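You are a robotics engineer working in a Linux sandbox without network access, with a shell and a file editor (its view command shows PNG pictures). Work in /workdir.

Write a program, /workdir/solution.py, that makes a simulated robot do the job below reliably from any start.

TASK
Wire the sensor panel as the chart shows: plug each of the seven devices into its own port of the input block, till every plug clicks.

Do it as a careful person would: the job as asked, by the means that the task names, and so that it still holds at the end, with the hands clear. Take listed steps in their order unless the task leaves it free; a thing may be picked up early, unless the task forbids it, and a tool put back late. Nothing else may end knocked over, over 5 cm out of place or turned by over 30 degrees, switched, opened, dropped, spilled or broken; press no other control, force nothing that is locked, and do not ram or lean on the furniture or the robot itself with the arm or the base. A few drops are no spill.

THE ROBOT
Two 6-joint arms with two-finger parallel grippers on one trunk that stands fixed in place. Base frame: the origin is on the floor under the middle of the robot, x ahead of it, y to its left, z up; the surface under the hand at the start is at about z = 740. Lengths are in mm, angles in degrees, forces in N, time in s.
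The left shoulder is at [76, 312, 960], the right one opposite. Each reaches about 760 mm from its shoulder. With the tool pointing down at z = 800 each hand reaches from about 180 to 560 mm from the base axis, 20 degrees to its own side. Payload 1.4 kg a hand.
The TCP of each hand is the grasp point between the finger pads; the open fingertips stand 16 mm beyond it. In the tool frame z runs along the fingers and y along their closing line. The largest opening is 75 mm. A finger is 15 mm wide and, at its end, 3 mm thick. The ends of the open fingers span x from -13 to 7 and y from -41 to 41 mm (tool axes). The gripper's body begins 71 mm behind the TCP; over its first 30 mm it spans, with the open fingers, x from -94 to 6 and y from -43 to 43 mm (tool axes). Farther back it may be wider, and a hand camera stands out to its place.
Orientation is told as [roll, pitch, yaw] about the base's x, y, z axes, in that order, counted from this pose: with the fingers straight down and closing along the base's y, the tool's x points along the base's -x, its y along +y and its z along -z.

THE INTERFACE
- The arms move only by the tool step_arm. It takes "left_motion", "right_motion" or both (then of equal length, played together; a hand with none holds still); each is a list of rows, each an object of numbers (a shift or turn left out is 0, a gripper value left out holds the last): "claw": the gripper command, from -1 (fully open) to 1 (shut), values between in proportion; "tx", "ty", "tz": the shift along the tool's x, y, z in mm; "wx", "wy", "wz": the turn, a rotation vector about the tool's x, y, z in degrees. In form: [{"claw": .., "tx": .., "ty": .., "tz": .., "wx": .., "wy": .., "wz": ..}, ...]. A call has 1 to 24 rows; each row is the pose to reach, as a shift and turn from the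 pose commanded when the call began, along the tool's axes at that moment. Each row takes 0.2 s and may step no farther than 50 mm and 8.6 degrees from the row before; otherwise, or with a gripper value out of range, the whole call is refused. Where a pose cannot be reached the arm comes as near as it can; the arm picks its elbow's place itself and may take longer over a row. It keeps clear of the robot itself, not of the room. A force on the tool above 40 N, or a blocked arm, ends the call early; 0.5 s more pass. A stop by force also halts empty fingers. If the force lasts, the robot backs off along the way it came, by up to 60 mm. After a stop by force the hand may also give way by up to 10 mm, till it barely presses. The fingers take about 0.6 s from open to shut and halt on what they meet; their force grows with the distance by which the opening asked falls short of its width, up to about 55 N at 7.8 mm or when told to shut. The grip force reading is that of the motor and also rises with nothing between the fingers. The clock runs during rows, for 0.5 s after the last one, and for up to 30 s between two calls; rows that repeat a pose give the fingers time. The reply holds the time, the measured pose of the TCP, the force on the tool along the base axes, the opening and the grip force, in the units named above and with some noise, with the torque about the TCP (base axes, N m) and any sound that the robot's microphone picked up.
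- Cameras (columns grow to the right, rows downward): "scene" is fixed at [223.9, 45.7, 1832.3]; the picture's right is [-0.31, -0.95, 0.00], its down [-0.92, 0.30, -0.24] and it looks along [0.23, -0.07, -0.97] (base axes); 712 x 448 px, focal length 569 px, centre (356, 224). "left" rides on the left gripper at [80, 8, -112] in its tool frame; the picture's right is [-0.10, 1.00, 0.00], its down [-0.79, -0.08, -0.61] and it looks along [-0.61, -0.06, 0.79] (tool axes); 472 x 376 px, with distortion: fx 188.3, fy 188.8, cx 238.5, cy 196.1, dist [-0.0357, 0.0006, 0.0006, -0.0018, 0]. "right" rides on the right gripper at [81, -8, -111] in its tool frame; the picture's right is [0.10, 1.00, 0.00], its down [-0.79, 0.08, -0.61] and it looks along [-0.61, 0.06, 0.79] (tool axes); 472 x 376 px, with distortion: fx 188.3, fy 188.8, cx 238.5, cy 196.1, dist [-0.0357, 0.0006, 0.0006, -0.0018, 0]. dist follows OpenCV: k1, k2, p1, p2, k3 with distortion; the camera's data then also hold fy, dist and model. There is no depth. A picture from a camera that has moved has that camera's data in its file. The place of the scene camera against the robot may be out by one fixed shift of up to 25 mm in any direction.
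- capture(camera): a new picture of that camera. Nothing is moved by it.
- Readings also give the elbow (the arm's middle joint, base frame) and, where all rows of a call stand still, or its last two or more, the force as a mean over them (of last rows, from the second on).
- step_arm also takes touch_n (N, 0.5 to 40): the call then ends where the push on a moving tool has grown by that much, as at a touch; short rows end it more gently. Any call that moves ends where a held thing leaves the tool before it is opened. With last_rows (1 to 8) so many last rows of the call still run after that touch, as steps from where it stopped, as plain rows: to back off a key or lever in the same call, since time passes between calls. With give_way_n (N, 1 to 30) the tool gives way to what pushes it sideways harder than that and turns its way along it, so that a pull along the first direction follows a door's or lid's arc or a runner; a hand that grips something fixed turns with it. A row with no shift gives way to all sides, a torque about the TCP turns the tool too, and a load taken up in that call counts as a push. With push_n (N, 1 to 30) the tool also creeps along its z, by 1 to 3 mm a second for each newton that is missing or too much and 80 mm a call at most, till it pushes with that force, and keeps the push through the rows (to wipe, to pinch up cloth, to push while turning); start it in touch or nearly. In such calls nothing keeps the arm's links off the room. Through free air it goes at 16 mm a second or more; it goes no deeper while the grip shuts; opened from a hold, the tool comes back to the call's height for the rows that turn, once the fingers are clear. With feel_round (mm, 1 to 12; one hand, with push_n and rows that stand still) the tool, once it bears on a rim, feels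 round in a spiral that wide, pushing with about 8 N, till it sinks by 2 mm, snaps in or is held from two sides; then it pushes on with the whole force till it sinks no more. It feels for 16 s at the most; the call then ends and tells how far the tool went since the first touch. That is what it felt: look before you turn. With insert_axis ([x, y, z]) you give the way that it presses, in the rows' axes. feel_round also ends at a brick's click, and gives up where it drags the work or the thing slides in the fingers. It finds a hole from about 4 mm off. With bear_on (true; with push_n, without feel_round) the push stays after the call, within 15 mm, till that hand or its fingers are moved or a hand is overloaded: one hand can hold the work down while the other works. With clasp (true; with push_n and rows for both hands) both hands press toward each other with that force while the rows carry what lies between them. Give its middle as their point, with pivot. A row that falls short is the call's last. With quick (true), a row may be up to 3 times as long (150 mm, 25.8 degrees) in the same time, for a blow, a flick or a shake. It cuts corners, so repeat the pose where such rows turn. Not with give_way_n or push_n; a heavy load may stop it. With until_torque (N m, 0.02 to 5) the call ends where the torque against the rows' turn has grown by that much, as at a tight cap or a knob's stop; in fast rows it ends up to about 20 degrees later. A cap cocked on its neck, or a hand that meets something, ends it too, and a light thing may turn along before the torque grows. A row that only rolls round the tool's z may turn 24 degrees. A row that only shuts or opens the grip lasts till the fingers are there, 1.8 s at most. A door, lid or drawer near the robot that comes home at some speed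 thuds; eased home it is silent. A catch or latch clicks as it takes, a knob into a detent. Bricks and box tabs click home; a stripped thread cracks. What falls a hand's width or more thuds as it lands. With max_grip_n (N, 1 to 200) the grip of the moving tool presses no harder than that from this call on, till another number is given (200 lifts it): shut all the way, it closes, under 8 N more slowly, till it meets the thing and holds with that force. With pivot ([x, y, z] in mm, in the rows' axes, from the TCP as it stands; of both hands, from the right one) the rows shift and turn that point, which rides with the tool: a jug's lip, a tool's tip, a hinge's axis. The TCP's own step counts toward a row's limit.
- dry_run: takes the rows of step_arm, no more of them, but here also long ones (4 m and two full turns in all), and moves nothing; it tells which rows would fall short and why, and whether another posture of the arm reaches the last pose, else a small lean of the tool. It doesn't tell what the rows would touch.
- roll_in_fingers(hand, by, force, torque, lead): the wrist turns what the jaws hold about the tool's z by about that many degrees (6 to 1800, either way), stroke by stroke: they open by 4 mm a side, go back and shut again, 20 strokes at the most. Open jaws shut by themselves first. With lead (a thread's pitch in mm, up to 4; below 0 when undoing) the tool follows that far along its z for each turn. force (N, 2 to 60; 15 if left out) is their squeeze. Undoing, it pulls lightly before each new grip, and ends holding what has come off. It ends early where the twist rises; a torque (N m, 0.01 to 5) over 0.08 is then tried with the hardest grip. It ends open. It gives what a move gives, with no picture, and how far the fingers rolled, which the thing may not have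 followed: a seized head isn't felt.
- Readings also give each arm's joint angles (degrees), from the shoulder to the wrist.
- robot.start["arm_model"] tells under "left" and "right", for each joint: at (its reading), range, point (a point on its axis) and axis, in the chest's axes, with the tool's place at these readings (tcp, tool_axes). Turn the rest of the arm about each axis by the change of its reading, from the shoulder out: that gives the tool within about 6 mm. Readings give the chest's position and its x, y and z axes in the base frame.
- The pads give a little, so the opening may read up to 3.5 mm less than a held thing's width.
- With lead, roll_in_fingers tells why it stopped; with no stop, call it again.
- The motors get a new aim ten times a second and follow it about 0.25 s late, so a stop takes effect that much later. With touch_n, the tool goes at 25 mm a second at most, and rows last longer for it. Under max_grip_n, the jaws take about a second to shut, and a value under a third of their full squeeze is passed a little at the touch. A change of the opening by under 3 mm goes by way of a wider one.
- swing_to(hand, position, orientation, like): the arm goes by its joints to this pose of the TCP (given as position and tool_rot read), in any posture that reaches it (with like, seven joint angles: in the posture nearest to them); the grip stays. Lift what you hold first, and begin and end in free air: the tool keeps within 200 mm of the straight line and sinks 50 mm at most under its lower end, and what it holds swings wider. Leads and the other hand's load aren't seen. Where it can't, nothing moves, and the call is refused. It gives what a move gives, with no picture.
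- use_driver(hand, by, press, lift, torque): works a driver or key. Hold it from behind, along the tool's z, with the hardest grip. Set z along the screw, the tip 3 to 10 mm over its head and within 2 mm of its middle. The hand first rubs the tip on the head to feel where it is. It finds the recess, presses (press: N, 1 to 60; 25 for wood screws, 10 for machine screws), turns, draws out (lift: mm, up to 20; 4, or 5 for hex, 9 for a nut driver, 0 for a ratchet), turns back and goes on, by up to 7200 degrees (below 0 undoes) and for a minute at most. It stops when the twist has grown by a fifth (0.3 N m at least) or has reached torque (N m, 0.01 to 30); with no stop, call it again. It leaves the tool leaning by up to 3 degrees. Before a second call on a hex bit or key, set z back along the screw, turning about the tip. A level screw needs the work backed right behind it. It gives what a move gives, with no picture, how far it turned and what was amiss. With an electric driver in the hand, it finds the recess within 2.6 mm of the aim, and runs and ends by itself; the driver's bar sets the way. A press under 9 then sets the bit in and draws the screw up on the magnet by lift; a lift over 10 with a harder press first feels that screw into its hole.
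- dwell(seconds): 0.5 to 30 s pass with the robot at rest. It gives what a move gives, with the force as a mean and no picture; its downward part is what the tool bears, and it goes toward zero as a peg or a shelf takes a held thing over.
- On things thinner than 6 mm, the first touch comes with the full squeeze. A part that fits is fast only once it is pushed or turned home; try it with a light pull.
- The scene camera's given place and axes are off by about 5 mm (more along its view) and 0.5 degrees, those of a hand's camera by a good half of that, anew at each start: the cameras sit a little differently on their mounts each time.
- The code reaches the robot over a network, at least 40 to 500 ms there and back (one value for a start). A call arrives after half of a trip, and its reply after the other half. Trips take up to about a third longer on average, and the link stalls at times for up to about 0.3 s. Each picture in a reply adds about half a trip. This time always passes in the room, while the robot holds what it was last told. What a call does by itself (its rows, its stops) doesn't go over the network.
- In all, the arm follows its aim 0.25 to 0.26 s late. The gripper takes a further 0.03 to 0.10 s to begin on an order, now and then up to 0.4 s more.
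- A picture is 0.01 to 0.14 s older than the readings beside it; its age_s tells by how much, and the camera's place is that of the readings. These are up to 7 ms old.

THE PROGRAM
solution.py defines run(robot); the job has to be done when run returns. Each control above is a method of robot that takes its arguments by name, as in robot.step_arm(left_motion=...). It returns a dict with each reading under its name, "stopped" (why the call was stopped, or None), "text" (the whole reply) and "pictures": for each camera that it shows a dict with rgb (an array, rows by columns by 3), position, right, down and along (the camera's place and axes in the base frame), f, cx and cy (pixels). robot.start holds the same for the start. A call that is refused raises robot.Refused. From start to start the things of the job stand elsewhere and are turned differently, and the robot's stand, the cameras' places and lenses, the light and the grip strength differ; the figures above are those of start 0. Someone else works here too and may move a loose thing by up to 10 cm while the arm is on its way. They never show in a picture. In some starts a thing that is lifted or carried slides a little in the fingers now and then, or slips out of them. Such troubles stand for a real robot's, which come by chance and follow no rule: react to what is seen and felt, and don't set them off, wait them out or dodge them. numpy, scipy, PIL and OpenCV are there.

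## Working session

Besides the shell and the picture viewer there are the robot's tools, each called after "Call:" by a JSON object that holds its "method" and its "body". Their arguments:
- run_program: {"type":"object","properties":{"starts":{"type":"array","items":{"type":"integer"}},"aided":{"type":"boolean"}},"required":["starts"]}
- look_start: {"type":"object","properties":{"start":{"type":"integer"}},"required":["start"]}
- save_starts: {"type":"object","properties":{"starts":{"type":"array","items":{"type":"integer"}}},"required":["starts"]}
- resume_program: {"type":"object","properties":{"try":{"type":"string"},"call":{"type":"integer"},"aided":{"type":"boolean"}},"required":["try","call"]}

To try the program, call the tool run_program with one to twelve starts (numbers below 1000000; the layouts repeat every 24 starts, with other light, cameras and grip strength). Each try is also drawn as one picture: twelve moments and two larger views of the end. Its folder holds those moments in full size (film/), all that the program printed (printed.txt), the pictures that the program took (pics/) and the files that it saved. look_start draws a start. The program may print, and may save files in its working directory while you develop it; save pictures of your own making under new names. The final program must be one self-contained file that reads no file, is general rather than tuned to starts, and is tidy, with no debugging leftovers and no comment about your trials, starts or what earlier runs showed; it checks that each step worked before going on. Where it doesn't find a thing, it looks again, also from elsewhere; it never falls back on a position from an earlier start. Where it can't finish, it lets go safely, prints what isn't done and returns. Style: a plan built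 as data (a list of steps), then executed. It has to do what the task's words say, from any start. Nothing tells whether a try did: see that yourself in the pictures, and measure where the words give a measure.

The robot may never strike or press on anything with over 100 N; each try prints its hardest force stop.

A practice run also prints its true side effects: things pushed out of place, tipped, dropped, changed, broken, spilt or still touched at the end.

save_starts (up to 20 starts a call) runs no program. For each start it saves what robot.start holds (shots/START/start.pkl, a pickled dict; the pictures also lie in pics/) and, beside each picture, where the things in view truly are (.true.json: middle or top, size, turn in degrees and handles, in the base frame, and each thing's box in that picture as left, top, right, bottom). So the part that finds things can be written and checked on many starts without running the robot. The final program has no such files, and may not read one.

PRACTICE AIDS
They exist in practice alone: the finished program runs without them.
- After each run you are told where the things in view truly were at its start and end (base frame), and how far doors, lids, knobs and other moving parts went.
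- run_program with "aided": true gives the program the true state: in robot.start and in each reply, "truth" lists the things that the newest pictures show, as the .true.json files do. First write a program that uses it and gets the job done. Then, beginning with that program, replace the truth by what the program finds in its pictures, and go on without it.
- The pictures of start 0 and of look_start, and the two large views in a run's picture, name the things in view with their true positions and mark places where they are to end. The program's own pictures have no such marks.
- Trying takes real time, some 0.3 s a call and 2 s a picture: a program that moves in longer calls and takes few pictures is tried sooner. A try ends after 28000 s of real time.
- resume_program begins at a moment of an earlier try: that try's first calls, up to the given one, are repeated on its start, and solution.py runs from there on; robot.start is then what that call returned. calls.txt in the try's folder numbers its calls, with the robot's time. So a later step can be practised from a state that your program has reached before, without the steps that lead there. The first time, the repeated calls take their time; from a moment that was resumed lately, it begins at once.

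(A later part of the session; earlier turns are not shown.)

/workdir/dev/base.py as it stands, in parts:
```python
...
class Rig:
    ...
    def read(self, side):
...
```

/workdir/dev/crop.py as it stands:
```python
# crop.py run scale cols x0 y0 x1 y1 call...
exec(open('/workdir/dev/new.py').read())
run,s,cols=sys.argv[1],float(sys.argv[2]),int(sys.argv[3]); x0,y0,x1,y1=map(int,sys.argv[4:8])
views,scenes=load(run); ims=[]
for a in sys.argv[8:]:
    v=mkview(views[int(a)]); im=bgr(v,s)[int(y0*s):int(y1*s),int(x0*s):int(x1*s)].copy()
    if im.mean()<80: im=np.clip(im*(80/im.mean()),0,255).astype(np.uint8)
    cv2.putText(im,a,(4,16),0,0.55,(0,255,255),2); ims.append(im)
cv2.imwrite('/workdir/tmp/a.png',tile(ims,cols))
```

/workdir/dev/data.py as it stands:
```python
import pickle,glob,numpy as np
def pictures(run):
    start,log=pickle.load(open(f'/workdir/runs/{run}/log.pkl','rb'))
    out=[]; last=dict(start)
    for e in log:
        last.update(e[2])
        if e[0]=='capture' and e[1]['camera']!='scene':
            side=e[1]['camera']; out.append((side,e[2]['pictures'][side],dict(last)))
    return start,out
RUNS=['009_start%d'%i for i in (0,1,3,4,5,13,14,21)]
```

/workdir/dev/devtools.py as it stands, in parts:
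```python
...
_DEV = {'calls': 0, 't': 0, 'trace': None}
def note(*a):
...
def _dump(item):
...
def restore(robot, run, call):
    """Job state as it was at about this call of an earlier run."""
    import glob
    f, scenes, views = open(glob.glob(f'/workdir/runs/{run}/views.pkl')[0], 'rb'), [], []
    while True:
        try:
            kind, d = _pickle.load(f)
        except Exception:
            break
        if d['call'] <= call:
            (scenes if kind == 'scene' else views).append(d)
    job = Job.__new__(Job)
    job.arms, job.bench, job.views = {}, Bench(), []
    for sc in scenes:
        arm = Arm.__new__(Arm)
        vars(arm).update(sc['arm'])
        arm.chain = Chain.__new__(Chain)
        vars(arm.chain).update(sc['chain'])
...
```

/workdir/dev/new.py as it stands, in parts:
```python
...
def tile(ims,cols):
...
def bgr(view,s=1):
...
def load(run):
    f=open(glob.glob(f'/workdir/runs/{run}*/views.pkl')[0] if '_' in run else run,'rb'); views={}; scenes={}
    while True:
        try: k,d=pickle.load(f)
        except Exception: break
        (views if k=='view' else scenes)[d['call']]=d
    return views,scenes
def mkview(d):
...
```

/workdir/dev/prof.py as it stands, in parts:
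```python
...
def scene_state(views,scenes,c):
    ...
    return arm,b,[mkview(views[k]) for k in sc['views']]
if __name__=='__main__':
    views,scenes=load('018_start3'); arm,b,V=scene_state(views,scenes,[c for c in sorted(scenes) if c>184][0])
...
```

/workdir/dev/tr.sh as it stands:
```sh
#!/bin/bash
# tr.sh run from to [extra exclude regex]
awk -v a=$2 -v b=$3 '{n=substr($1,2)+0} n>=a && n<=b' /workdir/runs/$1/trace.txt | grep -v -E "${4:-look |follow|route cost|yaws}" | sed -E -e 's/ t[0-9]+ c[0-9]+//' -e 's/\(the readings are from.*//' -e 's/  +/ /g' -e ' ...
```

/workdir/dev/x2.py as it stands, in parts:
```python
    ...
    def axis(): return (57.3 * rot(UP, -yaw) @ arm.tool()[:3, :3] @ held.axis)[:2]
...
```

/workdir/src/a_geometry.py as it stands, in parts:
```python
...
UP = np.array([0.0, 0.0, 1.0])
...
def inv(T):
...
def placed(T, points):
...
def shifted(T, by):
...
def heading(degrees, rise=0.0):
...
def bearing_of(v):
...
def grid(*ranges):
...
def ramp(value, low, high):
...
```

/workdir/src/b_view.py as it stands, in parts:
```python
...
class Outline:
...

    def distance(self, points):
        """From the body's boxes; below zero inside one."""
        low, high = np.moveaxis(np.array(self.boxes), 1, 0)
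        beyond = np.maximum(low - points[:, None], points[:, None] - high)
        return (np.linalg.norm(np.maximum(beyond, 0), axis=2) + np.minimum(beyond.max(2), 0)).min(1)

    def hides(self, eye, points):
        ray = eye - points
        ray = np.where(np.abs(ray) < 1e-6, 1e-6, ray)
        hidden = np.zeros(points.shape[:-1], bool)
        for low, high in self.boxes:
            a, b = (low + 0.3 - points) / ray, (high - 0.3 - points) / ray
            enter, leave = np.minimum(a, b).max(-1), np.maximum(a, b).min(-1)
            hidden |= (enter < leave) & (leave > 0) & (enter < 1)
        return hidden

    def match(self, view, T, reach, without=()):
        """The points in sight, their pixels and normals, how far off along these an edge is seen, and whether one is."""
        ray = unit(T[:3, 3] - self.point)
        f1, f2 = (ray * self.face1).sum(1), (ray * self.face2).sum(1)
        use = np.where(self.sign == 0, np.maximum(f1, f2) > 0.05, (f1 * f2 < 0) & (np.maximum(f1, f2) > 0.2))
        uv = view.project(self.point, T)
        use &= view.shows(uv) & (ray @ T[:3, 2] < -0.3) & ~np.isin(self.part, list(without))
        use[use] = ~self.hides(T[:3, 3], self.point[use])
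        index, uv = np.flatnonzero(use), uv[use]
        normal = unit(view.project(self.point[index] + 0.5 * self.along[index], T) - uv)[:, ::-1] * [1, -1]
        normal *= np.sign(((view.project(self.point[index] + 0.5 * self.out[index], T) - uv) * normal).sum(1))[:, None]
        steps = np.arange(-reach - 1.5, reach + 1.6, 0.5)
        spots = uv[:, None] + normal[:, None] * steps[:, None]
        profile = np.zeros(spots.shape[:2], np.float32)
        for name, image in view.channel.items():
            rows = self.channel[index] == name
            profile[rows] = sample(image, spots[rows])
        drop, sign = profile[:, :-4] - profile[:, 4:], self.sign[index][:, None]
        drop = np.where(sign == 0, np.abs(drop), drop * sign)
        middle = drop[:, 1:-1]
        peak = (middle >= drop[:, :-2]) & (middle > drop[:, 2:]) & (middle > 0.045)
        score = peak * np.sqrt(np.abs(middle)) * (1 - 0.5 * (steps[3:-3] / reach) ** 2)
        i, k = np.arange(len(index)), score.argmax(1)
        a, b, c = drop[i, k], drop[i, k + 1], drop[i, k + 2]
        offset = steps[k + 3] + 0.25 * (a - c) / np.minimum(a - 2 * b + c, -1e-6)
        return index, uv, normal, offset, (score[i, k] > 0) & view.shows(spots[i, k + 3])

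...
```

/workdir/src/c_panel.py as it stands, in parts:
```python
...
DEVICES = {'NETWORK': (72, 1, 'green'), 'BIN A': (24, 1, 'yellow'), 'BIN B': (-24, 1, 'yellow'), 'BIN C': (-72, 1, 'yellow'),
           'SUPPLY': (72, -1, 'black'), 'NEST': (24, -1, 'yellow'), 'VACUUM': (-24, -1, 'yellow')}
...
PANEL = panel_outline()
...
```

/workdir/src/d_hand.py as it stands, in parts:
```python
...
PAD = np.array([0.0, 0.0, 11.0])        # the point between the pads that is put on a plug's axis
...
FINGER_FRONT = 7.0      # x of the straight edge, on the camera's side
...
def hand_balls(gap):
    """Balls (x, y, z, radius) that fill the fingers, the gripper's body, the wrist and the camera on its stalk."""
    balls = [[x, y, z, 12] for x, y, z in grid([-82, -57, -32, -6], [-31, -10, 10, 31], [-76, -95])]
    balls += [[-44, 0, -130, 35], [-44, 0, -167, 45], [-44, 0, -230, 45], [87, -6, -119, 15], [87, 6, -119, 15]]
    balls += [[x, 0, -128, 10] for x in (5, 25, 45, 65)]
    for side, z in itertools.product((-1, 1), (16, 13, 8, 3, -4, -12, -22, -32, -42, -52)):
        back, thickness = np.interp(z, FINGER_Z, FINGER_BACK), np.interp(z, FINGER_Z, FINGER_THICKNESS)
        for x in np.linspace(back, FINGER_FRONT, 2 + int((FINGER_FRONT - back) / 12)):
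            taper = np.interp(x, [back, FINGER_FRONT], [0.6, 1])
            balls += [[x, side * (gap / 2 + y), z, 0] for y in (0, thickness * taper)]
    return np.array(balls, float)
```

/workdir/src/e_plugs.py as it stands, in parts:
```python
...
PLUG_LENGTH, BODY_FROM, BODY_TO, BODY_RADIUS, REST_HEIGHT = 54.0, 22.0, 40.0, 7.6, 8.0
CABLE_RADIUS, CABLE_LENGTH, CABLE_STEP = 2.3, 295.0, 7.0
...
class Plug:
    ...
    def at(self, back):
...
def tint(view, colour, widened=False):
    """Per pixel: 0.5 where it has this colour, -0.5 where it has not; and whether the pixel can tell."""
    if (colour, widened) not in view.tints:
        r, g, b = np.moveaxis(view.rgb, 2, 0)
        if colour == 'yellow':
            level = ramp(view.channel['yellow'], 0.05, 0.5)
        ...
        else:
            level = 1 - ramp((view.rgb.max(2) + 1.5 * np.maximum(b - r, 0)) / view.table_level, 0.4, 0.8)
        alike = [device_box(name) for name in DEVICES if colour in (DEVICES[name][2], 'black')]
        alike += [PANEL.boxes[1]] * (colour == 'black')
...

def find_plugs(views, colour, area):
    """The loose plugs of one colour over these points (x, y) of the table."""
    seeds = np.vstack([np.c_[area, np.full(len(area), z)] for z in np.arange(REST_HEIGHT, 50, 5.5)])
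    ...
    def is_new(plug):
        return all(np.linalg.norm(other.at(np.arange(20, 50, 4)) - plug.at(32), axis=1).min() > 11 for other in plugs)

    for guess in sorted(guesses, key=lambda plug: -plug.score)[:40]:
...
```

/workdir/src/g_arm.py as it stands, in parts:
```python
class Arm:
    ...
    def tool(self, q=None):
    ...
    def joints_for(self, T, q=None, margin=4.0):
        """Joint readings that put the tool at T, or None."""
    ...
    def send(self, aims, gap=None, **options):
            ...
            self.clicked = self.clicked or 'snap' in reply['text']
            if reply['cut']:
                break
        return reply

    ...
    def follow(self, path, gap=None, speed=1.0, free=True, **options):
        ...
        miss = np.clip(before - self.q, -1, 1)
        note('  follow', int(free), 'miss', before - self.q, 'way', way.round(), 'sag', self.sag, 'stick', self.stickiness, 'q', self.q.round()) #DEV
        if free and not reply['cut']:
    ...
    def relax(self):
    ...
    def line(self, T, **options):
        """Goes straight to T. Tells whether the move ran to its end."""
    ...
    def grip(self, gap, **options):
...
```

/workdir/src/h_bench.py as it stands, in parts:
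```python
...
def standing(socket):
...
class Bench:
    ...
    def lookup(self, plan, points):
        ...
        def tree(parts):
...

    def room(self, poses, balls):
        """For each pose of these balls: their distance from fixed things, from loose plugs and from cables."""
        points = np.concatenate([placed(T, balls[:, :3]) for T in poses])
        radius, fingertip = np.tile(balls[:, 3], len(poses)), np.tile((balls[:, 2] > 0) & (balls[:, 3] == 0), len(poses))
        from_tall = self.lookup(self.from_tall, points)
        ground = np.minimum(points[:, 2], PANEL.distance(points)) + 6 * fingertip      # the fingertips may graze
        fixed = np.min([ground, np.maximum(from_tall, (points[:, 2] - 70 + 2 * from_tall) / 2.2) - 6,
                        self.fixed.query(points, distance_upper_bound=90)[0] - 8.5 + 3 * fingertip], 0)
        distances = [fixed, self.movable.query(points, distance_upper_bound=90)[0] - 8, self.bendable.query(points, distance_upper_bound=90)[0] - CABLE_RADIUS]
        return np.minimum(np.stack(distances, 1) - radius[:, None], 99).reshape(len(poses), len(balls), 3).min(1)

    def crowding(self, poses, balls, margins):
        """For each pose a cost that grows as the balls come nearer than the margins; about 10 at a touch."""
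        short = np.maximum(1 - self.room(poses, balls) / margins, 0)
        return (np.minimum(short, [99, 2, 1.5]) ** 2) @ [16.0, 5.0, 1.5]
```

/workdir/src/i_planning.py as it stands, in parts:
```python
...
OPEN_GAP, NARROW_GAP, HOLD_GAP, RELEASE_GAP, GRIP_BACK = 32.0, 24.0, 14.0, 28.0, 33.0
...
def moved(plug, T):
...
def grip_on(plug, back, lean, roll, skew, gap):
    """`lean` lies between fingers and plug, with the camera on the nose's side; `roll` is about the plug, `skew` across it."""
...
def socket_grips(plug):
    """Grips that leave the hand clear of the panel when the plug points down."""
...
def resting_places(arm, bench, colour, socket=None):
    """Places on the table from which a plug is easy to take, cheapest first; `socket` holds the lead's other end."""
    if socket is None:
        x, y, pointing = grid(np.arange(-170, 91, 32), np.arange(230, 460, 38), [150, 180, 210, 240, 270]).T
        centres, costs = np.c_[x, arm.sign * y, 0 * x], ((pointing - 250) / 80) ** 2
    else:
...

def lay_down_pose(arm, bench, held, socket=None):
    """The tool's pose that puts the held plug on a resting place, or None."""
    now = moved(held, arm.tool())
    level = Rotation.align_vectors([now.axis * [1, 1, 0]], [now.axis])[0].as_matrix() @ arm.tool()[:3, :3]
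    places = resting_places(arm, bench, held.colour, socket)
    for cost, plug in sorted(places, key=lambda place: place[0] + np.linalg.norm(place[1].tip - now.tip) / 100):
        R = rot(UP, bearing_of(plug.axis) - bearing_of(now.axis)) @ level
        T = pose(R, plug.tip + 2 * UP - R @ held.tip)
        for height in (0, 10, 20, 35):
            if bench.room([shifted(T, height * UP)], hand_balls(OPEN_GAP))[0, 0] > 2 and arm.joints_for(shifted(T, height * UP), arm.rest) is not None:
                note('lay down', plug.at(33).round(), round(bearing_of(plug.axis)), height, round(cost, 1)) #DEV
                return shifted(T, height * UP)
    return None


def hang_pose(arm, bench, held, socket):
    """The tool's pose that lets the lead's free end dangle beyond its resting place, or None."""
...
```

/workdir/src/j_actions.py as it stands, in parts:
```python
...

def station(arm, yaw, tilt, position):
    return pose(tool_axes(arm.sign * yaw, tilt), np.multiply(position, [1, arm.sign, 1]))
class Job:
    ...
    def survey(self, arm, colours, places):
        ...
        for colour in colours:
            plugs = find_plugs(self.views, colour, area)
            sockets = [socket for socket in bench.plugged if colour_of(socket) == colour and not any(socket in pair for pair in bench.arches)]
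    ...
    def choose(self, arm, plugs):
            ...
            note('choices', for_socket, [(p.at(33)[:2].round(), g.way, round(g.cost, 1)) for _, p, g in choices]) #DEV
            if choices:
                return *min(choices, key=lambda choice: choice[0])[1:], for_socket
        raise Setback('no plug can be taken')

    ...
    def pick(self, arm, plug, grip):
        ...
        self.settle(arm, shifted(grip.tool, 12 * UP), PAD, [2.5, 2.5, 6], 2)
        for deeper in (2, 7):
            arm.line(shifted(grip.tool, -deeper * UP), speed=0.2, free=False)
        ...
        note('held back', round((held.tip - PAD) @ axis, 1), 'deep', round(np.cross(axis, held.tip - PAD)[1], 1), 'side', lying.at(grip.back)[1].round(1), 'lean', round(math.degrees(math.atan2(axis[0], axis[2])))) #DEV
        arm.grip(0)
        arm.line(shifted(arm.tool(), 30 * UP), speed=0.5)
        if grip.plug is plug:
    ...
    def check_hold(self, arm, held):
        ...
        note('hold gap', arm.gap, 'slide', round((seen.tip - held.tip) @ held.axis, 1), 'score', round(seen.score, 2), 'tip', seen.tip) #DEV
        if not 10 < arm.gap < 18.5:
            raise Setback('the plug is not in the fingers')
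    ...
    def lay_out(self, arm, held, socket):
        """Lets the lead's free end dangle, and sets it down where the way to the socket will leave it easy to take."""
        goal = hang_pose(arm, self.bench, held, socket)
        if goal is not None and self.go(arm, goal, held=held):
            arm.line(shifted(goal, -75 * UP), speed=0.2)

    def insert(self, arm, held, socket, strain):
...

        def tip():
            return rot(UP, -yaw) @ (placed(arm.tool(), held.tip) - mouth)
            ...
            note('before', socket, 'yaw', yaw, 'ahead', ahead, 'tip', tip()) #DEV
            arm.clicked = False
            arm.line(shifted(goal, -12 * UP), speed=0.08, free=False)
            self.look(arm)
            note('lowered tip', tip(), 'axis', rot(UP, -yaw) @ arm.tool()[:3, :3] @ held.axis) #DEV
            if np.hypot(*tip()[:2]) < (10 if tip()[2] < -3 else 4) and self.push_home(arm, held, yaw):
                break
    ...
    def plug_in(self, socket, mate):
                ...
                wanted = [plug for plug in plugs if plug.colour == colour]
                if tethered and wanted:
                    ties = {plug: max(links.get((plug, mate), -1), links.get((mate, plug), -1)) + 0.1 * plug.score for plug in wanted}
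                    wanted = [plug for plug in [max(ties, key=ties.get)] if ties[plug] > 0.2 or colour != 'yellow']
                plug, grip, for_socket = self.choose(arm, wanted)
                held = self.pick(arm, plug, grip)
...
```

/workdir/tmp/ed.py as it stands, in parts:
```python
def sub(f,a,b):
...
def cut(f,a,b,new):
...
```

```bash
cd /workdir; cat tmp/ed.py; cat > tmp/e.py <<'EOF'
exec(open('/workdir/tmp/ed.py').read())
cut('b_view.py','    def distance(self, points):','    def match(self','''    def distance(self, points):
        """From the body's boxes; below zero inside one."""
        points, nearest = np.ascontiguousarray(points.T, np.float32), np.inf
        for low, high in np.array(self.boxes, np.float32)[..., None]:
            beyond = np.maximum(low - points, points - high)
            nearest = np.minimum(nearest, np.sqrt((np.maximum(beyond, 0) ** 2).sum(0)) + np.minimum(beyond.max(0), 0))
        return nearest

    def hides(self, eye, points):
        points, hidden = np.ascontiguousarray(points.T, np.float32), False
        per_mm = 1 / (eye[:, None].astype(np.float32) - points + np.float32(1e-4))
        for low, high in np.array(self.boxes, np.float32)[..., None]:
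            a, b = (low + 0.3 - points) * per_mm, (high - 0.3 - points) * per_mm
            hidden = hidden | (np.maximum(np.minimum(a, b).max(0), 0) < np.minimum(np.maximum(a, b).min(0), 1))
        return hidden

''')
cut('h_bench.py','    def room(self','    def crowding','''    def room(self, poses, balls):
        """For each pose of these balls: their distance from fixed things, from loose plugs and from cables (up to 20 mm)."""
        poses, nearest = np.array(poses), np.full((3, len(poses)), 20.0)
        for radius in np.unique(balls[:, 3]):
            some = balls[balls[:, 3] == radius, :3]
            points = (some @ poses[:, :3, :3].transpose(0, 2, 1) + poses[:, None, :3, 3]).reshape(-1, 3)
            fingertip = np.tile((some[:, 2] > 0) & (radius == 0), len(poses))      # these may graze
            fixed, movable, bendable = (tree.query(points, distance_upper_bound=radius + 29)[0] for tree in (self.fixed, self.movable, self.bendable))
            from_tall = self.lookup(self.from_tall, points)
            fixed = np.min([np.minimum(points[:, 2], PANEL.distance(points)) + 6 * fingertip, fixed - 8.5 + 3 * fingertip,
                            np.maximum(from_tall, (points[:, 2] - 70 + 2 * from_tall) / 2.2) - 6], 0)
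            distances = np.array([fixed, movable - 8, bendable - CABLE_RADIUS]) - radius
            nearest = np.minimum(nearest, distances.reshape(3, len(poses), -1).min(2))
        return nearest.T

''')
EOF
python3 tmp/e.py; python3 dev/prof.py | grep -v '^$' | cut -c1-150 | head -26
```

```text
def sub(f,a,b):
    f='/workdir/src/'+f; s=open(f).read(); assert s.count(a)==1,(f,s.count(a),a); open(f,'w').write(s.replace(a,b))
def cut(f,a,b,new):
    "replace from a up to (not including) b"
    f='/workdir/src/'+f; s=open(f).read(); assert s.count(a)==1,(f,s.count(a),a); i=s.index(a); j=s.index(b,i+1) if b else len(s); open(f,'w').write(s[:i]+new+s[j:])
find 6 2.41
trace 2.39
choose 2.5
route survey 0.04
route survey 0.07
route pick 1.4
hang 0.32
route hang 0.1
yaws 1.79
route socket 0.08
track 0.03
learn 0.05
         1393625 function calls (1391371 primitive calls) in 11.713 seconds
   Ordered by: internal time
   List reduced from 383 to 14 due to restriction <14>
   ncalls  tottime  percall  cumtime  percall filename:lineno(function)
     3592    1.536    0.000    1.728    0.000 /workdir/src/h_bench.py:80(<genexpr>)
     1737    1.065    0.001    1.432    0.001 /workdir/src/b_view.py:97(hides)
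     1830    1.003    0.001    1.215    0.001 /workdir/src/b_view.py:33(project)
     4312    0.763    0.000    1.321    0.000 /workdir/src/f_chain.py:18(forward)
      628    0.565    0.001    1.905    0.003 /workdir/src/e_plugs.py:61(probe_plugs)
    66640    0.543    0.000    0.543    0.000 {method 'reduce' of 'numpy.ufunc' objects}
    32634    0.529    0.000    0.529    0.000 {Rodrigues}
      905    0.364    0.000    0.528    0.001 /workdir/src/b_view.py:89(distance)
     2654    0.306    0.000    0.306    0.000 {remap}
```

```bash
cd /workdir; cat > tmp/t3.py <<'EOF'
exec(open('/workdir/dev/new.py').read())
def old(view):
    r,g,b=np.moveaxis(view.rgb,2,0)
    return 1 - ramp((view.rgb.max(2) + 1.5 * np.maximum(b - r, 0)) / view.table_level, 0.4, 0.8)
def new(view):
    r,g,b=np.moveaxis(view.rgb,2,0)
    bright=view.rgb.max(2)+1.5*np.maximum(b-r,0)
    around=cv2.morphologyEx(cv2.blur(np.minimum(bright,1.6*view.table_level),(3,3)),cv2.MORPH_CLOSE,cv2.getStructuringElement(cv2.MORPH_ELLIPSE,(31,31)))
    return 1-ramp(bright/np.clip(around,0.55*view.table_level,1.5*view.table_level),0.33,0.63)
rows=[]
for run,cs in (('018_start3',[152,146,117]),('018_start2',[126]),('018_start0',[117,124])):
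    views,_=load(run)
    for c in cs:
        v=mkview(views[c]); sl=np.s_[70:250,120:330] if c!=126 else np.s_[20:200,0:210]
        ims=[bgr(v)[sl]*1.0]+[np.dstack([f(v)[sl]*255]*3) for f in (old,new)]
        ims[0]*=1.4
        rows.append(np.clip(np.vstack(ims),0,255).astype(np.uint8)); print(c,v.table_level)
cv2.imwrite('tmp/a.png',cv2.resize(np.hstack(rows),None,fx=1.3,fy=1.3))
EOF
python3 tmp/t3.py
```

```text
152 132.0
146 117.0
117 105.0
126 96.0
117 123.0
124 113.0
```

View /workdir/tmp/a.png

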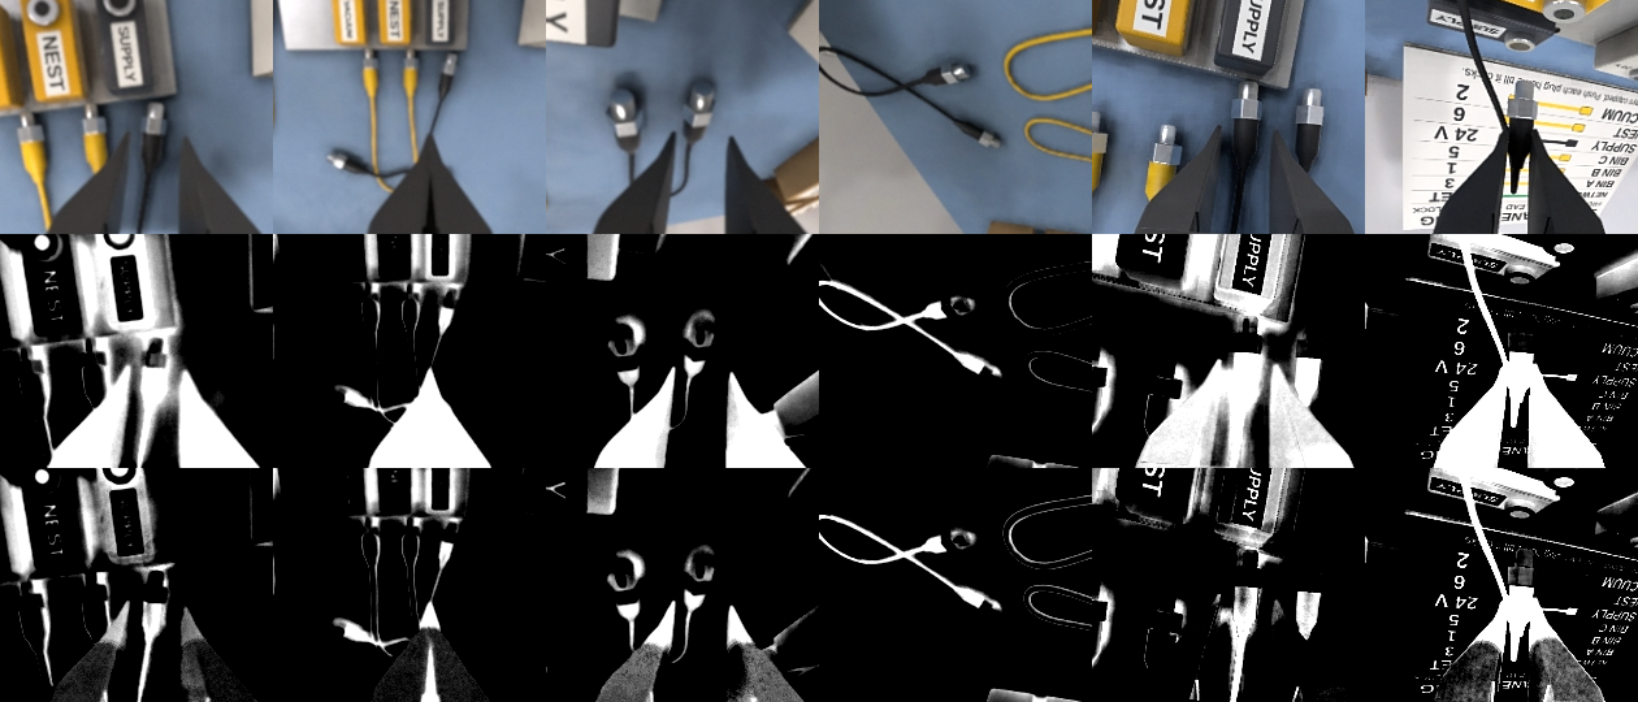

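```bash
cd /workdir; cat > tmp/e.py <<'EOF'
exec(open('/workdir/tmp/ed.py').read())
sub('e_plugs.py',"""            level = 1 - ramp((view.rgb.max(2) + 1.5 * np.maximum(b - r, 0)) / view.table_level, 0.4, 0.8)
""","""            bright = (view.rgb.max(2) + 1.5 * np.maximum(b - r, 0)) / view.table_level
            around = cv2.morphologyEx(cv2.blur(bright, (3, 3)), cv2.MORPH_CLOSE, np.ones((27, 27)))       # allows for shadows
            level = 1 - ramp(bright / np.clip(around, 0.55, 1.5), 0.33, 0.65)
""")
EOF
python3 tmp/e.py; cat > tmp/t4.py <<'EOF'
exec(open('/workdir/dev/prof.py').read().replace("__name__=='__main__'","0"))
views,scenes=load('018_start3'); arm,b,V=scene_state(views,scenes,[c for c in sorted(scenes) if c>184][0])
print('base',inv(arm.base)[:3,3])
for y in (290,420):
  print('y',y,'   heading',*[f'{h:4d}' for h in range(60,331,15)])
  for x in range(-170,171,40):
    row=[]
    for h in range(60,331,15):
        ax=heading(h); p=Plug('yellow',np.array([x,y,8.])+33*ax,ax); out=99
        for g in sorted((g for g in socket_grips(p) if g.gap==32 and g.way[0]>=59 and abs(g.way[2]) in (0,20) and abs(g.way[1]) in (0,16)),key=lambda g:g.cost):
            q=arm.joints_for(g.tool,arm.rest)
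            if q is not None and arm.joints_for(shifted(g.tool,45*UP),q) is not None: out=min(out,g.cost+(max(60-q[2],0)/12)**2)
            if out<g.cost+.5: break
        row.append(f'{out:4.0f}' if out<99 else '   .')
    print(f'x {x:5d}        ',*row)
EOF
python3 tmp/t4.py
```

```text
base [477.49 -23.2  740.  ]
y 290    heading   60   75   90  105  120  135  150  165  180  195  210  225  240  255  270  285  300  315  330
x  -170            0    0    0    0    0    0    0    0    0    0    0    0    0    0    0    0    0    0    2
x  -130            0    0    0    0    0    0    0    0    0    0    0    0    0    0    0    0    0    2    2
x   -90            0    0    0    0    0    0    0    0    0    0    0    0    0    0    0    0    0    2    2
x   -50            0    0    0    0    0    0    0    2    3    1    0    0    0    0    0    0    0    2    5
x   -10            0    0    0    0    0    2    3    .    .    .    3    1    0    0    0    0    0    2    .
x    30            0    0    0    1    2    5    .    .    .    .    9    3    2    0    0    0    0    2    .
x    70            0    0    1    2    5    .    .    .    .    .    .    8    4    2    0    0    0    2    .
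x   110            0    0    2    5   12    .    .    .    .    .    .    .    6    4    2    0    0    2    .
x   150            0    3    5    7    .    .    .    .    .    .    .    .    .    5    3    3    0    2    .
y 420    heading   60   75   90  105  120  135  150  165  180  195  210  225  240  255  270  285  300  315  330
x  -170            2    0    0    0    0    0    0    0    0    0    0    0    0    0    0    0    0    0    0
x  -130            2    0    0    0    0    0    0    0    0    0    0    0    0    0    0    0    0    0    0
x   -90            2    0    0    0    0    0    0    0    0    0    0    0    0    0    0    0    0    0    0
x   -50            2    0    0    0    0    0    0    1    3    .    3    2    0    0    0    0    0    0    2
x   -10            2    0    0    0    0    1    2    5    .    .    .    5    2    1    0    0    0    0    2
x    30            2    0    0    0    1    2    6    .    .    .    .    .    5    2    1    0    0    0    2
x    70            2    0    0    2    2    5    .    .    .    .    .    .    .    5    2    0    0    0    2
x   110            2    0    1    2    5    .    .    .    .    .    .    .    .    7    5    2    0    0    2
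x   150            5    1    2    5    .    .    .    .    .    .    .    .    .    .    5    3    3    0    2
```

```bash
cd /workdir; for a in "2 304 313" "2 322 333" "3 380 391" "3 400 413" "2 395 405" "1 470 481"; do set -- $a; W=130 dev/tr.sh 018_start$1 $2 $3 "look |follow|route|yaws|call|survey|settle|hold gap"; done; python3 dev/crop.py 018_start2 1.3 4 90 0 390 250 307 309 312 404; cp tmp/a.png tmp/b.png; python3 dev/crop.py 018_start3 1.3 4 90 0 390 250 385 387 390 412;python3 -c "
import cv2,numpy as np
a,b=cv2.imread('tmp/b.png'),cv2.imread('tmp/a.png'); cv2.imwrite('tmp/a.png',np.vstack([a,b]))"
```

```text
#305 choices True [(([21., -295.]), ([63., 8., -20., 32.]), 3.1)]
#307 refit [0.3 0.56 0. ] 0 0 0.81 0.72
#309 refit [-0.3 -1.1 0. ] 0 0 0.73 0.74
#312 at grip, tool off [-0.3 0.4 10. ]
#312 SETBACK 2 a finger stands on something
#325 choices True [(([21., -295.]), ([63., -8., 10., 32.]), 4.4)]
#327 refit [-0.6 1.3 0. ] 1 0 0.77 0.68
#329 refit [0.39 0.38 0. ] 0 0 0.73 0.73
#332 at grip, tool off [-0.7 -1.4 5.8]
#332 held back 31.8 deep -5.7 side -2.0 lean 63
#381 choices True [(([-15., 277.]), ([63., -16., 10., 32.]), 4.5)]
#383 refit [-0.28 0.55 0. ] 0 0 0.8 0.71
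#385 refit [0.11 -0.21 0. ] -1 0 0.72 0.72
#390 at grip, tool off [3.6 -1. 10.5]
#390 SETBACK 3 a finger stands on something
#403 choices True [(([-16., 277.]), ([63., 16., -28., 32.]), 7.7)]
#405 refit [-0.02 -0.35 0. ] 0 0 0.79 0.68
#407 refit [0.4 1. 0. ] -1 0 0.7 0.7
#412 at grip, tool off [2.5 -0.3 1.4]
#412 held back 33.9 deep -3.5 side -1.7 lean 64
#397 choices True [(([-41., 259.]), ([58., -8., 28., 32.]), 6.6)]
#399 refit [0.16 0.24 -0.09] 0 -8 0.83 0.73
#401 refit [0.27 0.37 -0.03] 1 -8 0.69 0.69
#404 at grip, tool off [0.7 -0.3 6.3]
#404 held back 34.4 deep -2.9 side -5.9 lean 58
#473 choices True [(([-51., 252.]), ([56., -8., 20., 32.]), 3.1)]
#475 refit [0.33 0.3 -0.21] 0 -11 0.82 0.72
#477 refit [-0.13 0.31 -0.06] 1 -11 0.68 0.68
#480 at grip, tool off [0. -1.5 4. ]
#480 held back 35.4 deep -0.3 side -6.8 lean 56Traceback (most recent call last):
  File "/workdir/dev/crop.py", line 6, in <module>
    v=mkview(views[int(a)]); im=bgr(v,s)[int(y0*s):int(y1*s),int(x0*s):int(x1*s)].copy()
             ~~~~~^^^^^^^^
KeyError: 387
```

```bash
cd /workdir; python3 dev/crop.py 018_start3 1.3 4 90 0 390 250 383 385 390 412; cp tmp/a.png tmp/c.png; python3 dev/show.py 018_start3 0.8 5 s381; python3 -c "
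import cv2,numpy as np
a,b,c=cv2.imread('tmp/b.png'),cv2.imread('tmp/c.png'),cv2.imread('tmp/a.png'); cv2.imwrite('tmp/a.png',np.vstack([a,b,c[:,:a.shape[1]]]))"; W=170 dev/tr.sh 018_start3 385 390 "look|refit"
```

```text
#385 settle [3.6 2.5 10.6]
#386 follow 1 miss [-0.1 -0.1 1.8 -1.1 -0. -0.4] way [1. -1. 1. -1. 1. -1.] sag [0.1 -0.8 1.3 -0.6 0. -0.2] stick [1.2 0.8 0.9 1.1 1.1 0.9] q [17. 69. 53. 75. 112. -11.]
#386 settle [3.5 1. 4.3]
#387 follow 1 miss [0.26 0.06 0.7 0.05 0.01 0.19] way [-1. -1. 1. -1. -0. -1.] sag [0. -0.7 1.5 -1. 0. -0.4] stick [1.2 0.8 1. 1.2 1.1 1. ] q [17. 69. 54. 74. 112. -12.]
#387 settle [2.6 2.4 1.3]
#388 follow 0 miss [-0.1 1.3 0.5 -1. 0.1 0. ] way [1. 1. 1. -1. 0. 1.] sag [0.1 -0.6 1.5 -0.8 0. -0.3] stick [1.1 0.8 1. 1.2 1.1 0.9] q [17. 69. 54. 74. 112. -12.]
#389 follow 0 miss [0.2 1.7 0.6 -1.7 0. 0. ] way [-1. 1. 1. -1. 0. 0.] sag [0.1 -0.6 1.5 -0.8 0. -0.3] stick [1.1 0.8 1. 1.2 1.1 0.9] q [17. 69. 54. 74. 112. -12.]
#390 at grip, tool off [3.6 -1. 10.5]
#390 SETBACK 3 a finger stands on something
```

View /workdir/tmp/a.png

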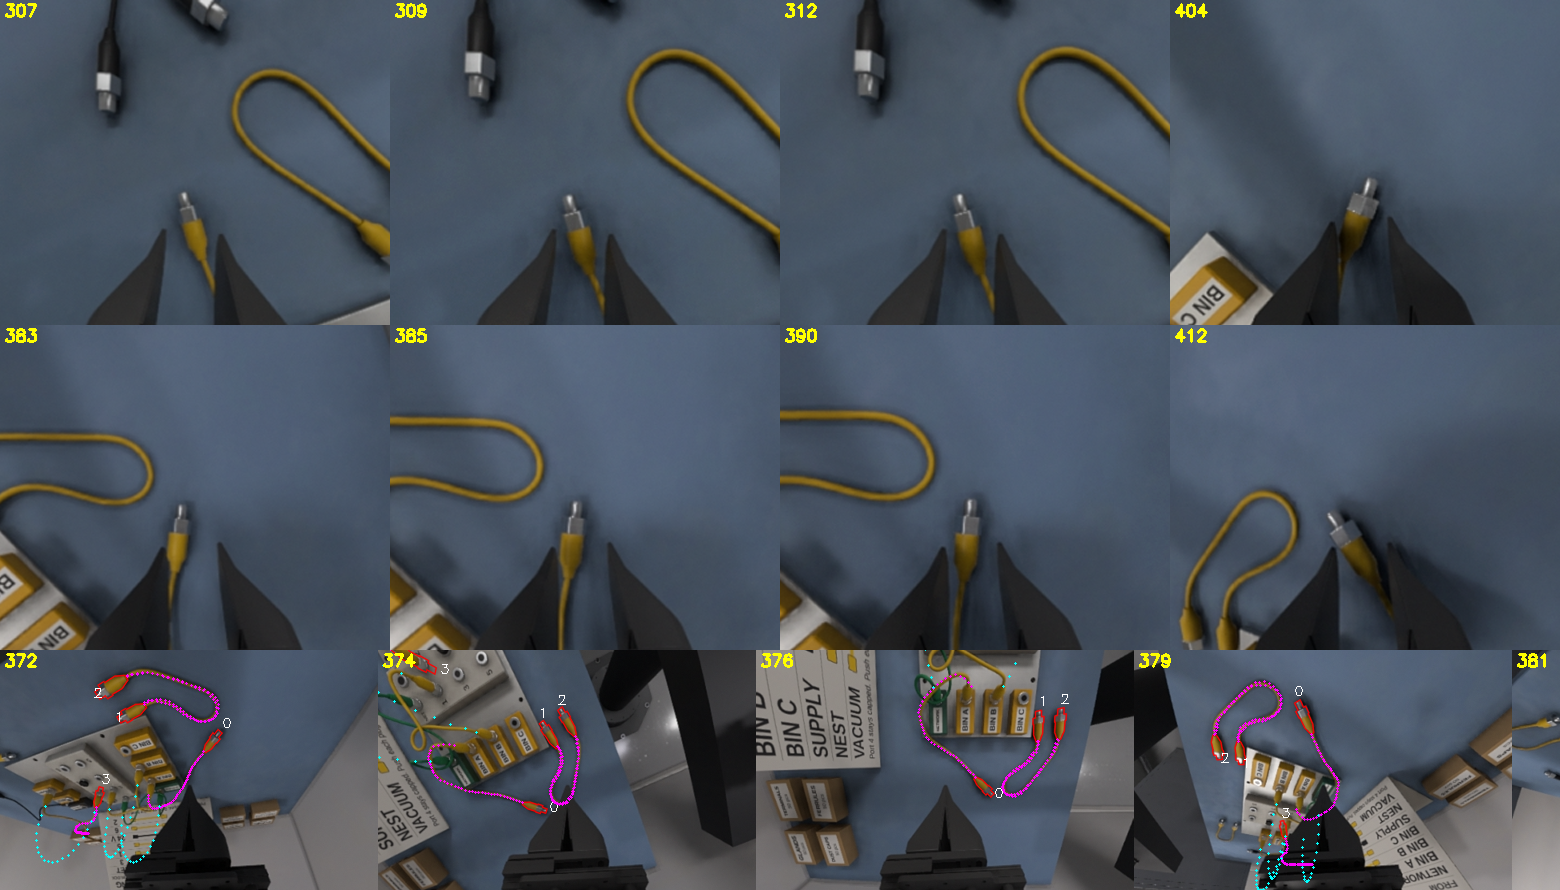

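```bash
cd /workdir; cat > tmp/t5.py <<'EOF'
exec(open('/workdir/dev/new.py').read())
import re
out=[]
for s in range(4):
    run=f'018_start{s}'; views,scenes=load(run)
    for l in open(f'runs/{run}/trace.txt'):
        if 'at grip' in l:
            c=int(l.split()[0][1:]); z=float(l.rstrip(' ]\n').split()[-1].strip('[')); d=views[c]; T=d['T']@inv(d['mount'])
            sc=scenes[max(k for k in scenes if k<c)]
            B=hand_balls(32); B=B[B[:,2]<-15]; P=placed(T,B[:,:3]); dist=PANEL.distance(P)-B[:,3]; i=dist.argmin()
            st=np.vstack([[0,0,-500]]+[standing(k).at(np.arange(10,62,3.)) for k in sc['plugged']]); ds=cdist(P,st).min(1)-B[:,3]-7; j=ds.argmin()
            cab=np.vstack(sc['cables']); dc=cdist(P,cab).min(1)-B[:,3]-2.3
            out.append((z,s,c,round(dist[i]),B[i].round().astype(int).tolist(),round(ds[j]),B[j].round().astype(int).tolist(),round(dc.min()),round((P[:,2]-B[:,3]).min()),d['q'].round().astype(int).tolist()))
for o in sorted(out,reverse=True)[:22]: print(*o)
print([ (o[0],o[3],o[5]) for o in sorted(out,reverse=True)[22:] if min(o[3],o[5])<14])
EOF
python3 tmp/t5.py
```

```text
10.6 0 518 8 [-92, -31, -52, 0] 28 [-82, -31, -95, 12] -11 32 [10, 60, 74, 66, 110, -29]
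10.5 3 390 5 [-92, -31, -52, 0] 26 [-82, -31, -95, 12] 24 32 [17, 69, 54, 74, 112, -12]
10.0 2 312 7 [-92, 31, -52, 0] 63 [-82, 31, -95, 12] 18 33 [12, 67, 59, 65, 113, -48]
9.4 0 502 7 [-92, -31, -52, 0] 30 [-82, -31, -95, 12] -2 31 [8, 65, 64, 75, 105, -32]
8.3 2 551 15 [-36, -26, -32, 0] 13 [-57, -31, -95, 12] 18 37 [27, 47, 93, 53, 74, 112]
8.3 0 1093 18 [-30, -23, -22, 0] 64 [7, -41, -52, 0] 16 18 [40, 40, 119, 25, 120, -84]
6.3 2 404 8 [-92, -31, -52, 0] 18 [-82, -31, -95, 12] 4 34 [16, 68, 56, 77, 102, -17]
5.8 2 332 3 [-92, -16, -52, 0] 32 [-82, 31, -95, 12] 14 26 [14, 63, 69, 61, 114, -79]
5.2 3 311 9 [-92, 31, -52, 0] 55 [-57, 31, -95, 12] 12 25 [8, 68, 61, 79, 96, -11]
4.3 1 122 11 [-82, -31, -76, 12] 52 [-44, 0, -167, 45] 17 25 [13, 68, 60, 74, 105, -33]
4.2 2 593 4 [-92, -31, -52, 0] 63 [-82, -31, -95, 12] 8 8 [30, 41, 124, 5, 57, 114]
4.0 1 480 8 [-92, -31, -52, 0] 35 [-82, -31, -95, 12] 5 32 [14, 65, 63, 72, 95, -7]
3.8 3 272 48 [7, -28, -22, 0] 214 [87, -6, -119, 15] 9 23 [-7, 60, 75, 48, 62, 86]
3.8 2 570 8 [-82, -31, -76, 12] 55 [-44, 0, -167, 45] 11 8 [25, 44, 113, 30, 55, 112]
3.5 3 695 17 [-30, 23, -22, 0] 75 [7, 32, -32, 0] 16 17 [2, 33, 137, 3, 59, 106]
3.5 3 647 93 [-21, 24, -22, 0] 35 [7, 28, -22, 0] 28 123 [28, 45, 75, 37, 88, 92]
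3.4 2 241 8 [-82, -31, -76, 12] 41 [-82, -31, -95, 12] 13 21 [14, 64, 69, 74, 107, -28]
3.2 3 807 10 [-92, 31, -52, 0] 39 [-82, 31, -95, 12] 16 25 [8, 68, 61, 76, 100, -19]
3.1 0 743 51 [-12, 25, -22, 0] 127 [7, 32, -32, 0] 14 15 [53, 52, 96, 57, 112, -42]
3.1 0 117 54 [7, 16, -22, 0] 230 [87, 6, -119, 15] 13 13 [-3, 70, 58, 51, 56, 82]
3.1 0 73 9 [-36, -26, -32, 0] 53 [-82, -10, -95, 12] 7 30 [14, 56, 80, 64, 106, -4]
3.0 2 276 48 [7, -28, -22, 0] 225 [87, -6, -119, 15] 11 15 [-8, 58, 82, 40, 58, 85]
[(2.5, 7, 48), (2.3, 11, 34), (2.1, 8, 22), (2.1, 7, 37), (1.5, 8, 37), (1.4, 5, 23), (1.4, 6, 6), (1.4, 11, 48), (0.96, 6, 30), (0.69, 9, 40), (0.5, 11, 22), (0.25, 3, 62), (-1.1, 6, 53)]
```

```bash
cd /workdir; cat > tmp/e.py <<'EOF'
exec(open('/workdir/tmp/ed.py').read())
sub('d_hand.py',"""            taper = np.interp(x, [back, FINGER_FRONT], [0.6, 1])
""","""            taper = np.interp(x, [back, FINGER_FRONT], [0.6 if z > -50 else 1, 1])
""")
sub('d_hand.py',"""    balls += [[x, 0, -128, 10] for x in (5, 25, 45, 65)]
""","""    balls += [[x, 0, -128, 10] for x in (5, 25, 45, 65)] + [[-94, y, -71, 0] for y in (-43, -21, 0, 21, 43)]
""")
sub('e_plugs.py',"""def find_plugs(views, colour, area):
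    \"\"\"The loose plugs of one colour over these points (x, y) of the table.\"\"\"""","""def find_plugs(views, colour, area, seated):
    \"\"\"The plugs of one colour over these points (x, y) of the table, other than the seated ones.\"\"\"""")
sub('e_plugs.py',"""        return all(np.linalg.norm(other.at(np.arange(20, 50, 4)) - plug.at(32), axis=1).min() > 11 for other in plugs)
""","""        return all(np.linalg.norm(other.at(np.arange(20, 54, 4)) - plug.at(32), axis=1).min() > least
                   for others, least in ((plugs, 11), (seated, 15)) for other in others)
""")
sub('j_actions.py',"find_plugs(self.views, colour, area)","find_plugs(self.views, colour, area, [standing(socket) for socket in bench.plugged])")
cut('i_planning.py','def lay_down_pose','def hang_pose','''def lay_down_pose(arm, bench, held, socket=None):
    """The tool's pose that puts the held plug on a resting place, or None."""
    now = moved(held, arm.tool())
    lean, back = max(63.0, math.degrees(math.atan2(held.axis[0], held.axis[2]))), (held.tip - PAD) @ held.axis
    places = resting_places(arm, bench, held.colour, socket)
    for cost, plug in sorted(places, key=lambda place: place[0] + np.linalg.norm(place[1].tip - now.tip) / 100):
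        for height, slope in itertools.product((2, 10, 20, 35), (lean, 85)):
            T = shifted(grip_on(plug, back, slope, 0, 0, OPEN_GAP).tool, height * UP)
            if bench.room([T], hand_balls(OPEN_GAP))[0, 0] > 2 and arm.joints_for(T, arm.rest) is not None:
                note('lay down', plug.at(33).round(), round(bearing_of(plug.axis)), height, round(slope), round(cost, 1)) #DEV
                return T
    return None


''')
sub('i_planning.py',"grid(np.arange(-170, 91, 32), np.arange(230, 460, 38), [150, 180, 210, 240, 270]).T","grid(np.arange(-170, 120, 32), np.arange(230, 400, 33), [225, 255, 285]).T")
sub('i_planning.py',"((pointing - 250) / 80) ** 2","((pointing - 270) / 60) ** 2")
sub('j_actions.py',"""                if tethered and wanted:
                    ties = {plug: max(links.get((plug, mate), -1), links.get((mate, plug), -1)) + 0.1 * plug.score for plug in wanted}
                    wanted = [plug for plug in [max(ties, key=ties.get)] if ties[plug] > 0.2 or colour != 'yellow']
""","""                wanted = free_end(mate, wanted, links) if tethered else free_leads(wanted, links, bench.plugged)
""")
sub('j_actions.py',"""def station(arm""",'''def link(links, a, others):
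    """The best evidence that a cable joins this plug or socket to one of the others."""
    return max([0.0] + [links.get(pair, 0.0) for b in others for pair in ((a, b), (b, a))])


def free_end(socket, plugs, links):
    """Of these plugs the one, if any, whose cable leads to the socket."""
    tail = standing(socket).at(PLUG_LENGTH)
    ties = {plug: link(links, plug, [socket]) - 0.7 * link(links, plug, plugs) + 0.3 * plug.score - cdist([tail], plug.cable).min() / 300
            for plug in plugs if np.linalg.norm(plug.at(PLUG_LENGTH) - tail) < CABLE_LENGTH}
    note('ties', [(p.at(33).round(), round(t, 2)) for p, t in ties.items()]) #DEV
    return [plug for plug in ties if ties[plug] == max(ties.values()) and ties[plug] > -0.25]


def free_leads(plugs, links, sockets):
    """Those of the plugs whose lead has no end in a socket; those whose other end is in sight, if there are any."""
    plugs = [plug for plug in plugs if link(links, plug, sockets) <= max(0.3, link(links, plug, plugs))]
    return [plug for plug in plugs if link(links, plug, plugs) > 0.2] or plugs


def station(arm''')
sub('j_actions.py',"""            if choices:
""","""            if choices:
                note('chosen', min(choices, key=lambda choice: choice[0])[2].way) #DEV
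""")
sub('j_actions.py',"""        for deeper in (2, 7):""","""        for deeper in (2, 7, 14):""")
sub('j_actions.py',"""        if not 10 < arm.gap < 18.5:""","""        truth('hold', arm, seen) #DEV
        if not 10 < arm.gap < 18.5:""")
sub('j_actions.py',"""        arm.grip(0)
""","""        truth('lying', arm, held) #DEV
        arm.grip(0)
""")
sub('j_actions.py',"""            if np.hypot(*tip()[:2])""","""            truth('lowered', arm, held) #DEV
            if np.hypot(*tip()[:2])""")
sub('j_actions.py',"""            arm.clicked = False
""","""            truth('before', arm, held, True) #DEV
            arm.clicked = False
""")
sub('j_actions.py',"""                if reply['cut']:
                    break
        arm.relax()""","""                truth('pressed', arm, held, True) #DEV
                if reply['cut']:
                    break
        arm.relax()""")
sub('j_actions.py',"""            arm.line(shifted(goal, -75 * UP), speed=0.2)
""","""            watch('hung', self, arm) #DEV
            arm.line(shifted(goal, -75 * UP), speed=0.2)
            watch('sunk', self, arm) #DEV
""")
sub('j_actions.py',"""        def tip():""","""        watch('hover', self, arm) #DEV

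        def tip():""")
sub('j_actions.py',"""        goal = hang_pose(""","""        watch('picked', self, arm) #DEV
        goal = hang_pose(""")
sub('g_arm.py',"""'q', self.q.round()) #DEV""","""'q', self.q.round(), 'F', reply[self.side + '_ft_force']); _dump(('move', dict(call=_DEV['calls'], side=self.side, free=free, cut=reply['cut'], q=self.q, goal=before, way=way, step=step, trail=self.trail, load=self.load(self.q), F=reply[self.side + '_ft_force']))) #DEV""")
EOF
python3 tmp/e.py; sed -i "s/        (views if k=='view' else scenes)\[d\['call'\]\]=d/        if k!='move': (views if k=='view' else scenes)[d['call']]=d/" dev/new.py
sed -i "s/        if d\['call'\] <= call:/        if d['call'] <= call and kind != 'move':/" dev/devtools.py
cat >> dev/devtools.py <<'EOF'


cv2.setNumThreads(1)


def truth(name, arm, held, picture=False):
    if 'truth' not in arm.robot.start:
        return
    if picture:
        keep_quiet = arm.robot.capture(camera=arm.side)
    mine = moved(held, arm.tool())
    near = placed(inv(arm.base), mine.at(26.5))
    plugs = [t for t in _DEV['last'].get('truth', []) if t['name'].endswith('plug')]
    if plugs:
        t = min(plugs, key=lambda t: np.linalg.norm(near - t['centre']))
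        note('TRUTH', repr((name, arm.side, mine.at(26.5).round(1).tolist(), mine.axis.round(3).tolist(), arm.tool()[:3, 1].round(3).tolist(), t['centre'], t['tilt'], t['yaw'], t['foot_top_z'])))


def watch(name, job, arm):
    if 'truth' not in arm.robot.start or job.bench.plugged and job.bench.plugged[-1] in DEVICES:
        return
    r = arm.robot.capture(camera='scene')
    now = [(*placed(arm.base, t['centre']).round().astype(int).tolist(), int(t['yaw']), int(t['tilt'])) for t in r['truth'] if t['name'].endswith('plug')]
    old = _DEV.get('plugs', [])
    note('WATCH', name, [p for p in now if not old or min(np.linalg.norm(np.subtract(p[:3], o[:3])) for o in old) > 6])
    _DEV['plugs'] = now
EOF
python3 build.py "WIRING=[w for w in WIRING if w[0] not in ('VACUUM','NEST')]"
```

```text
1636 lines
```

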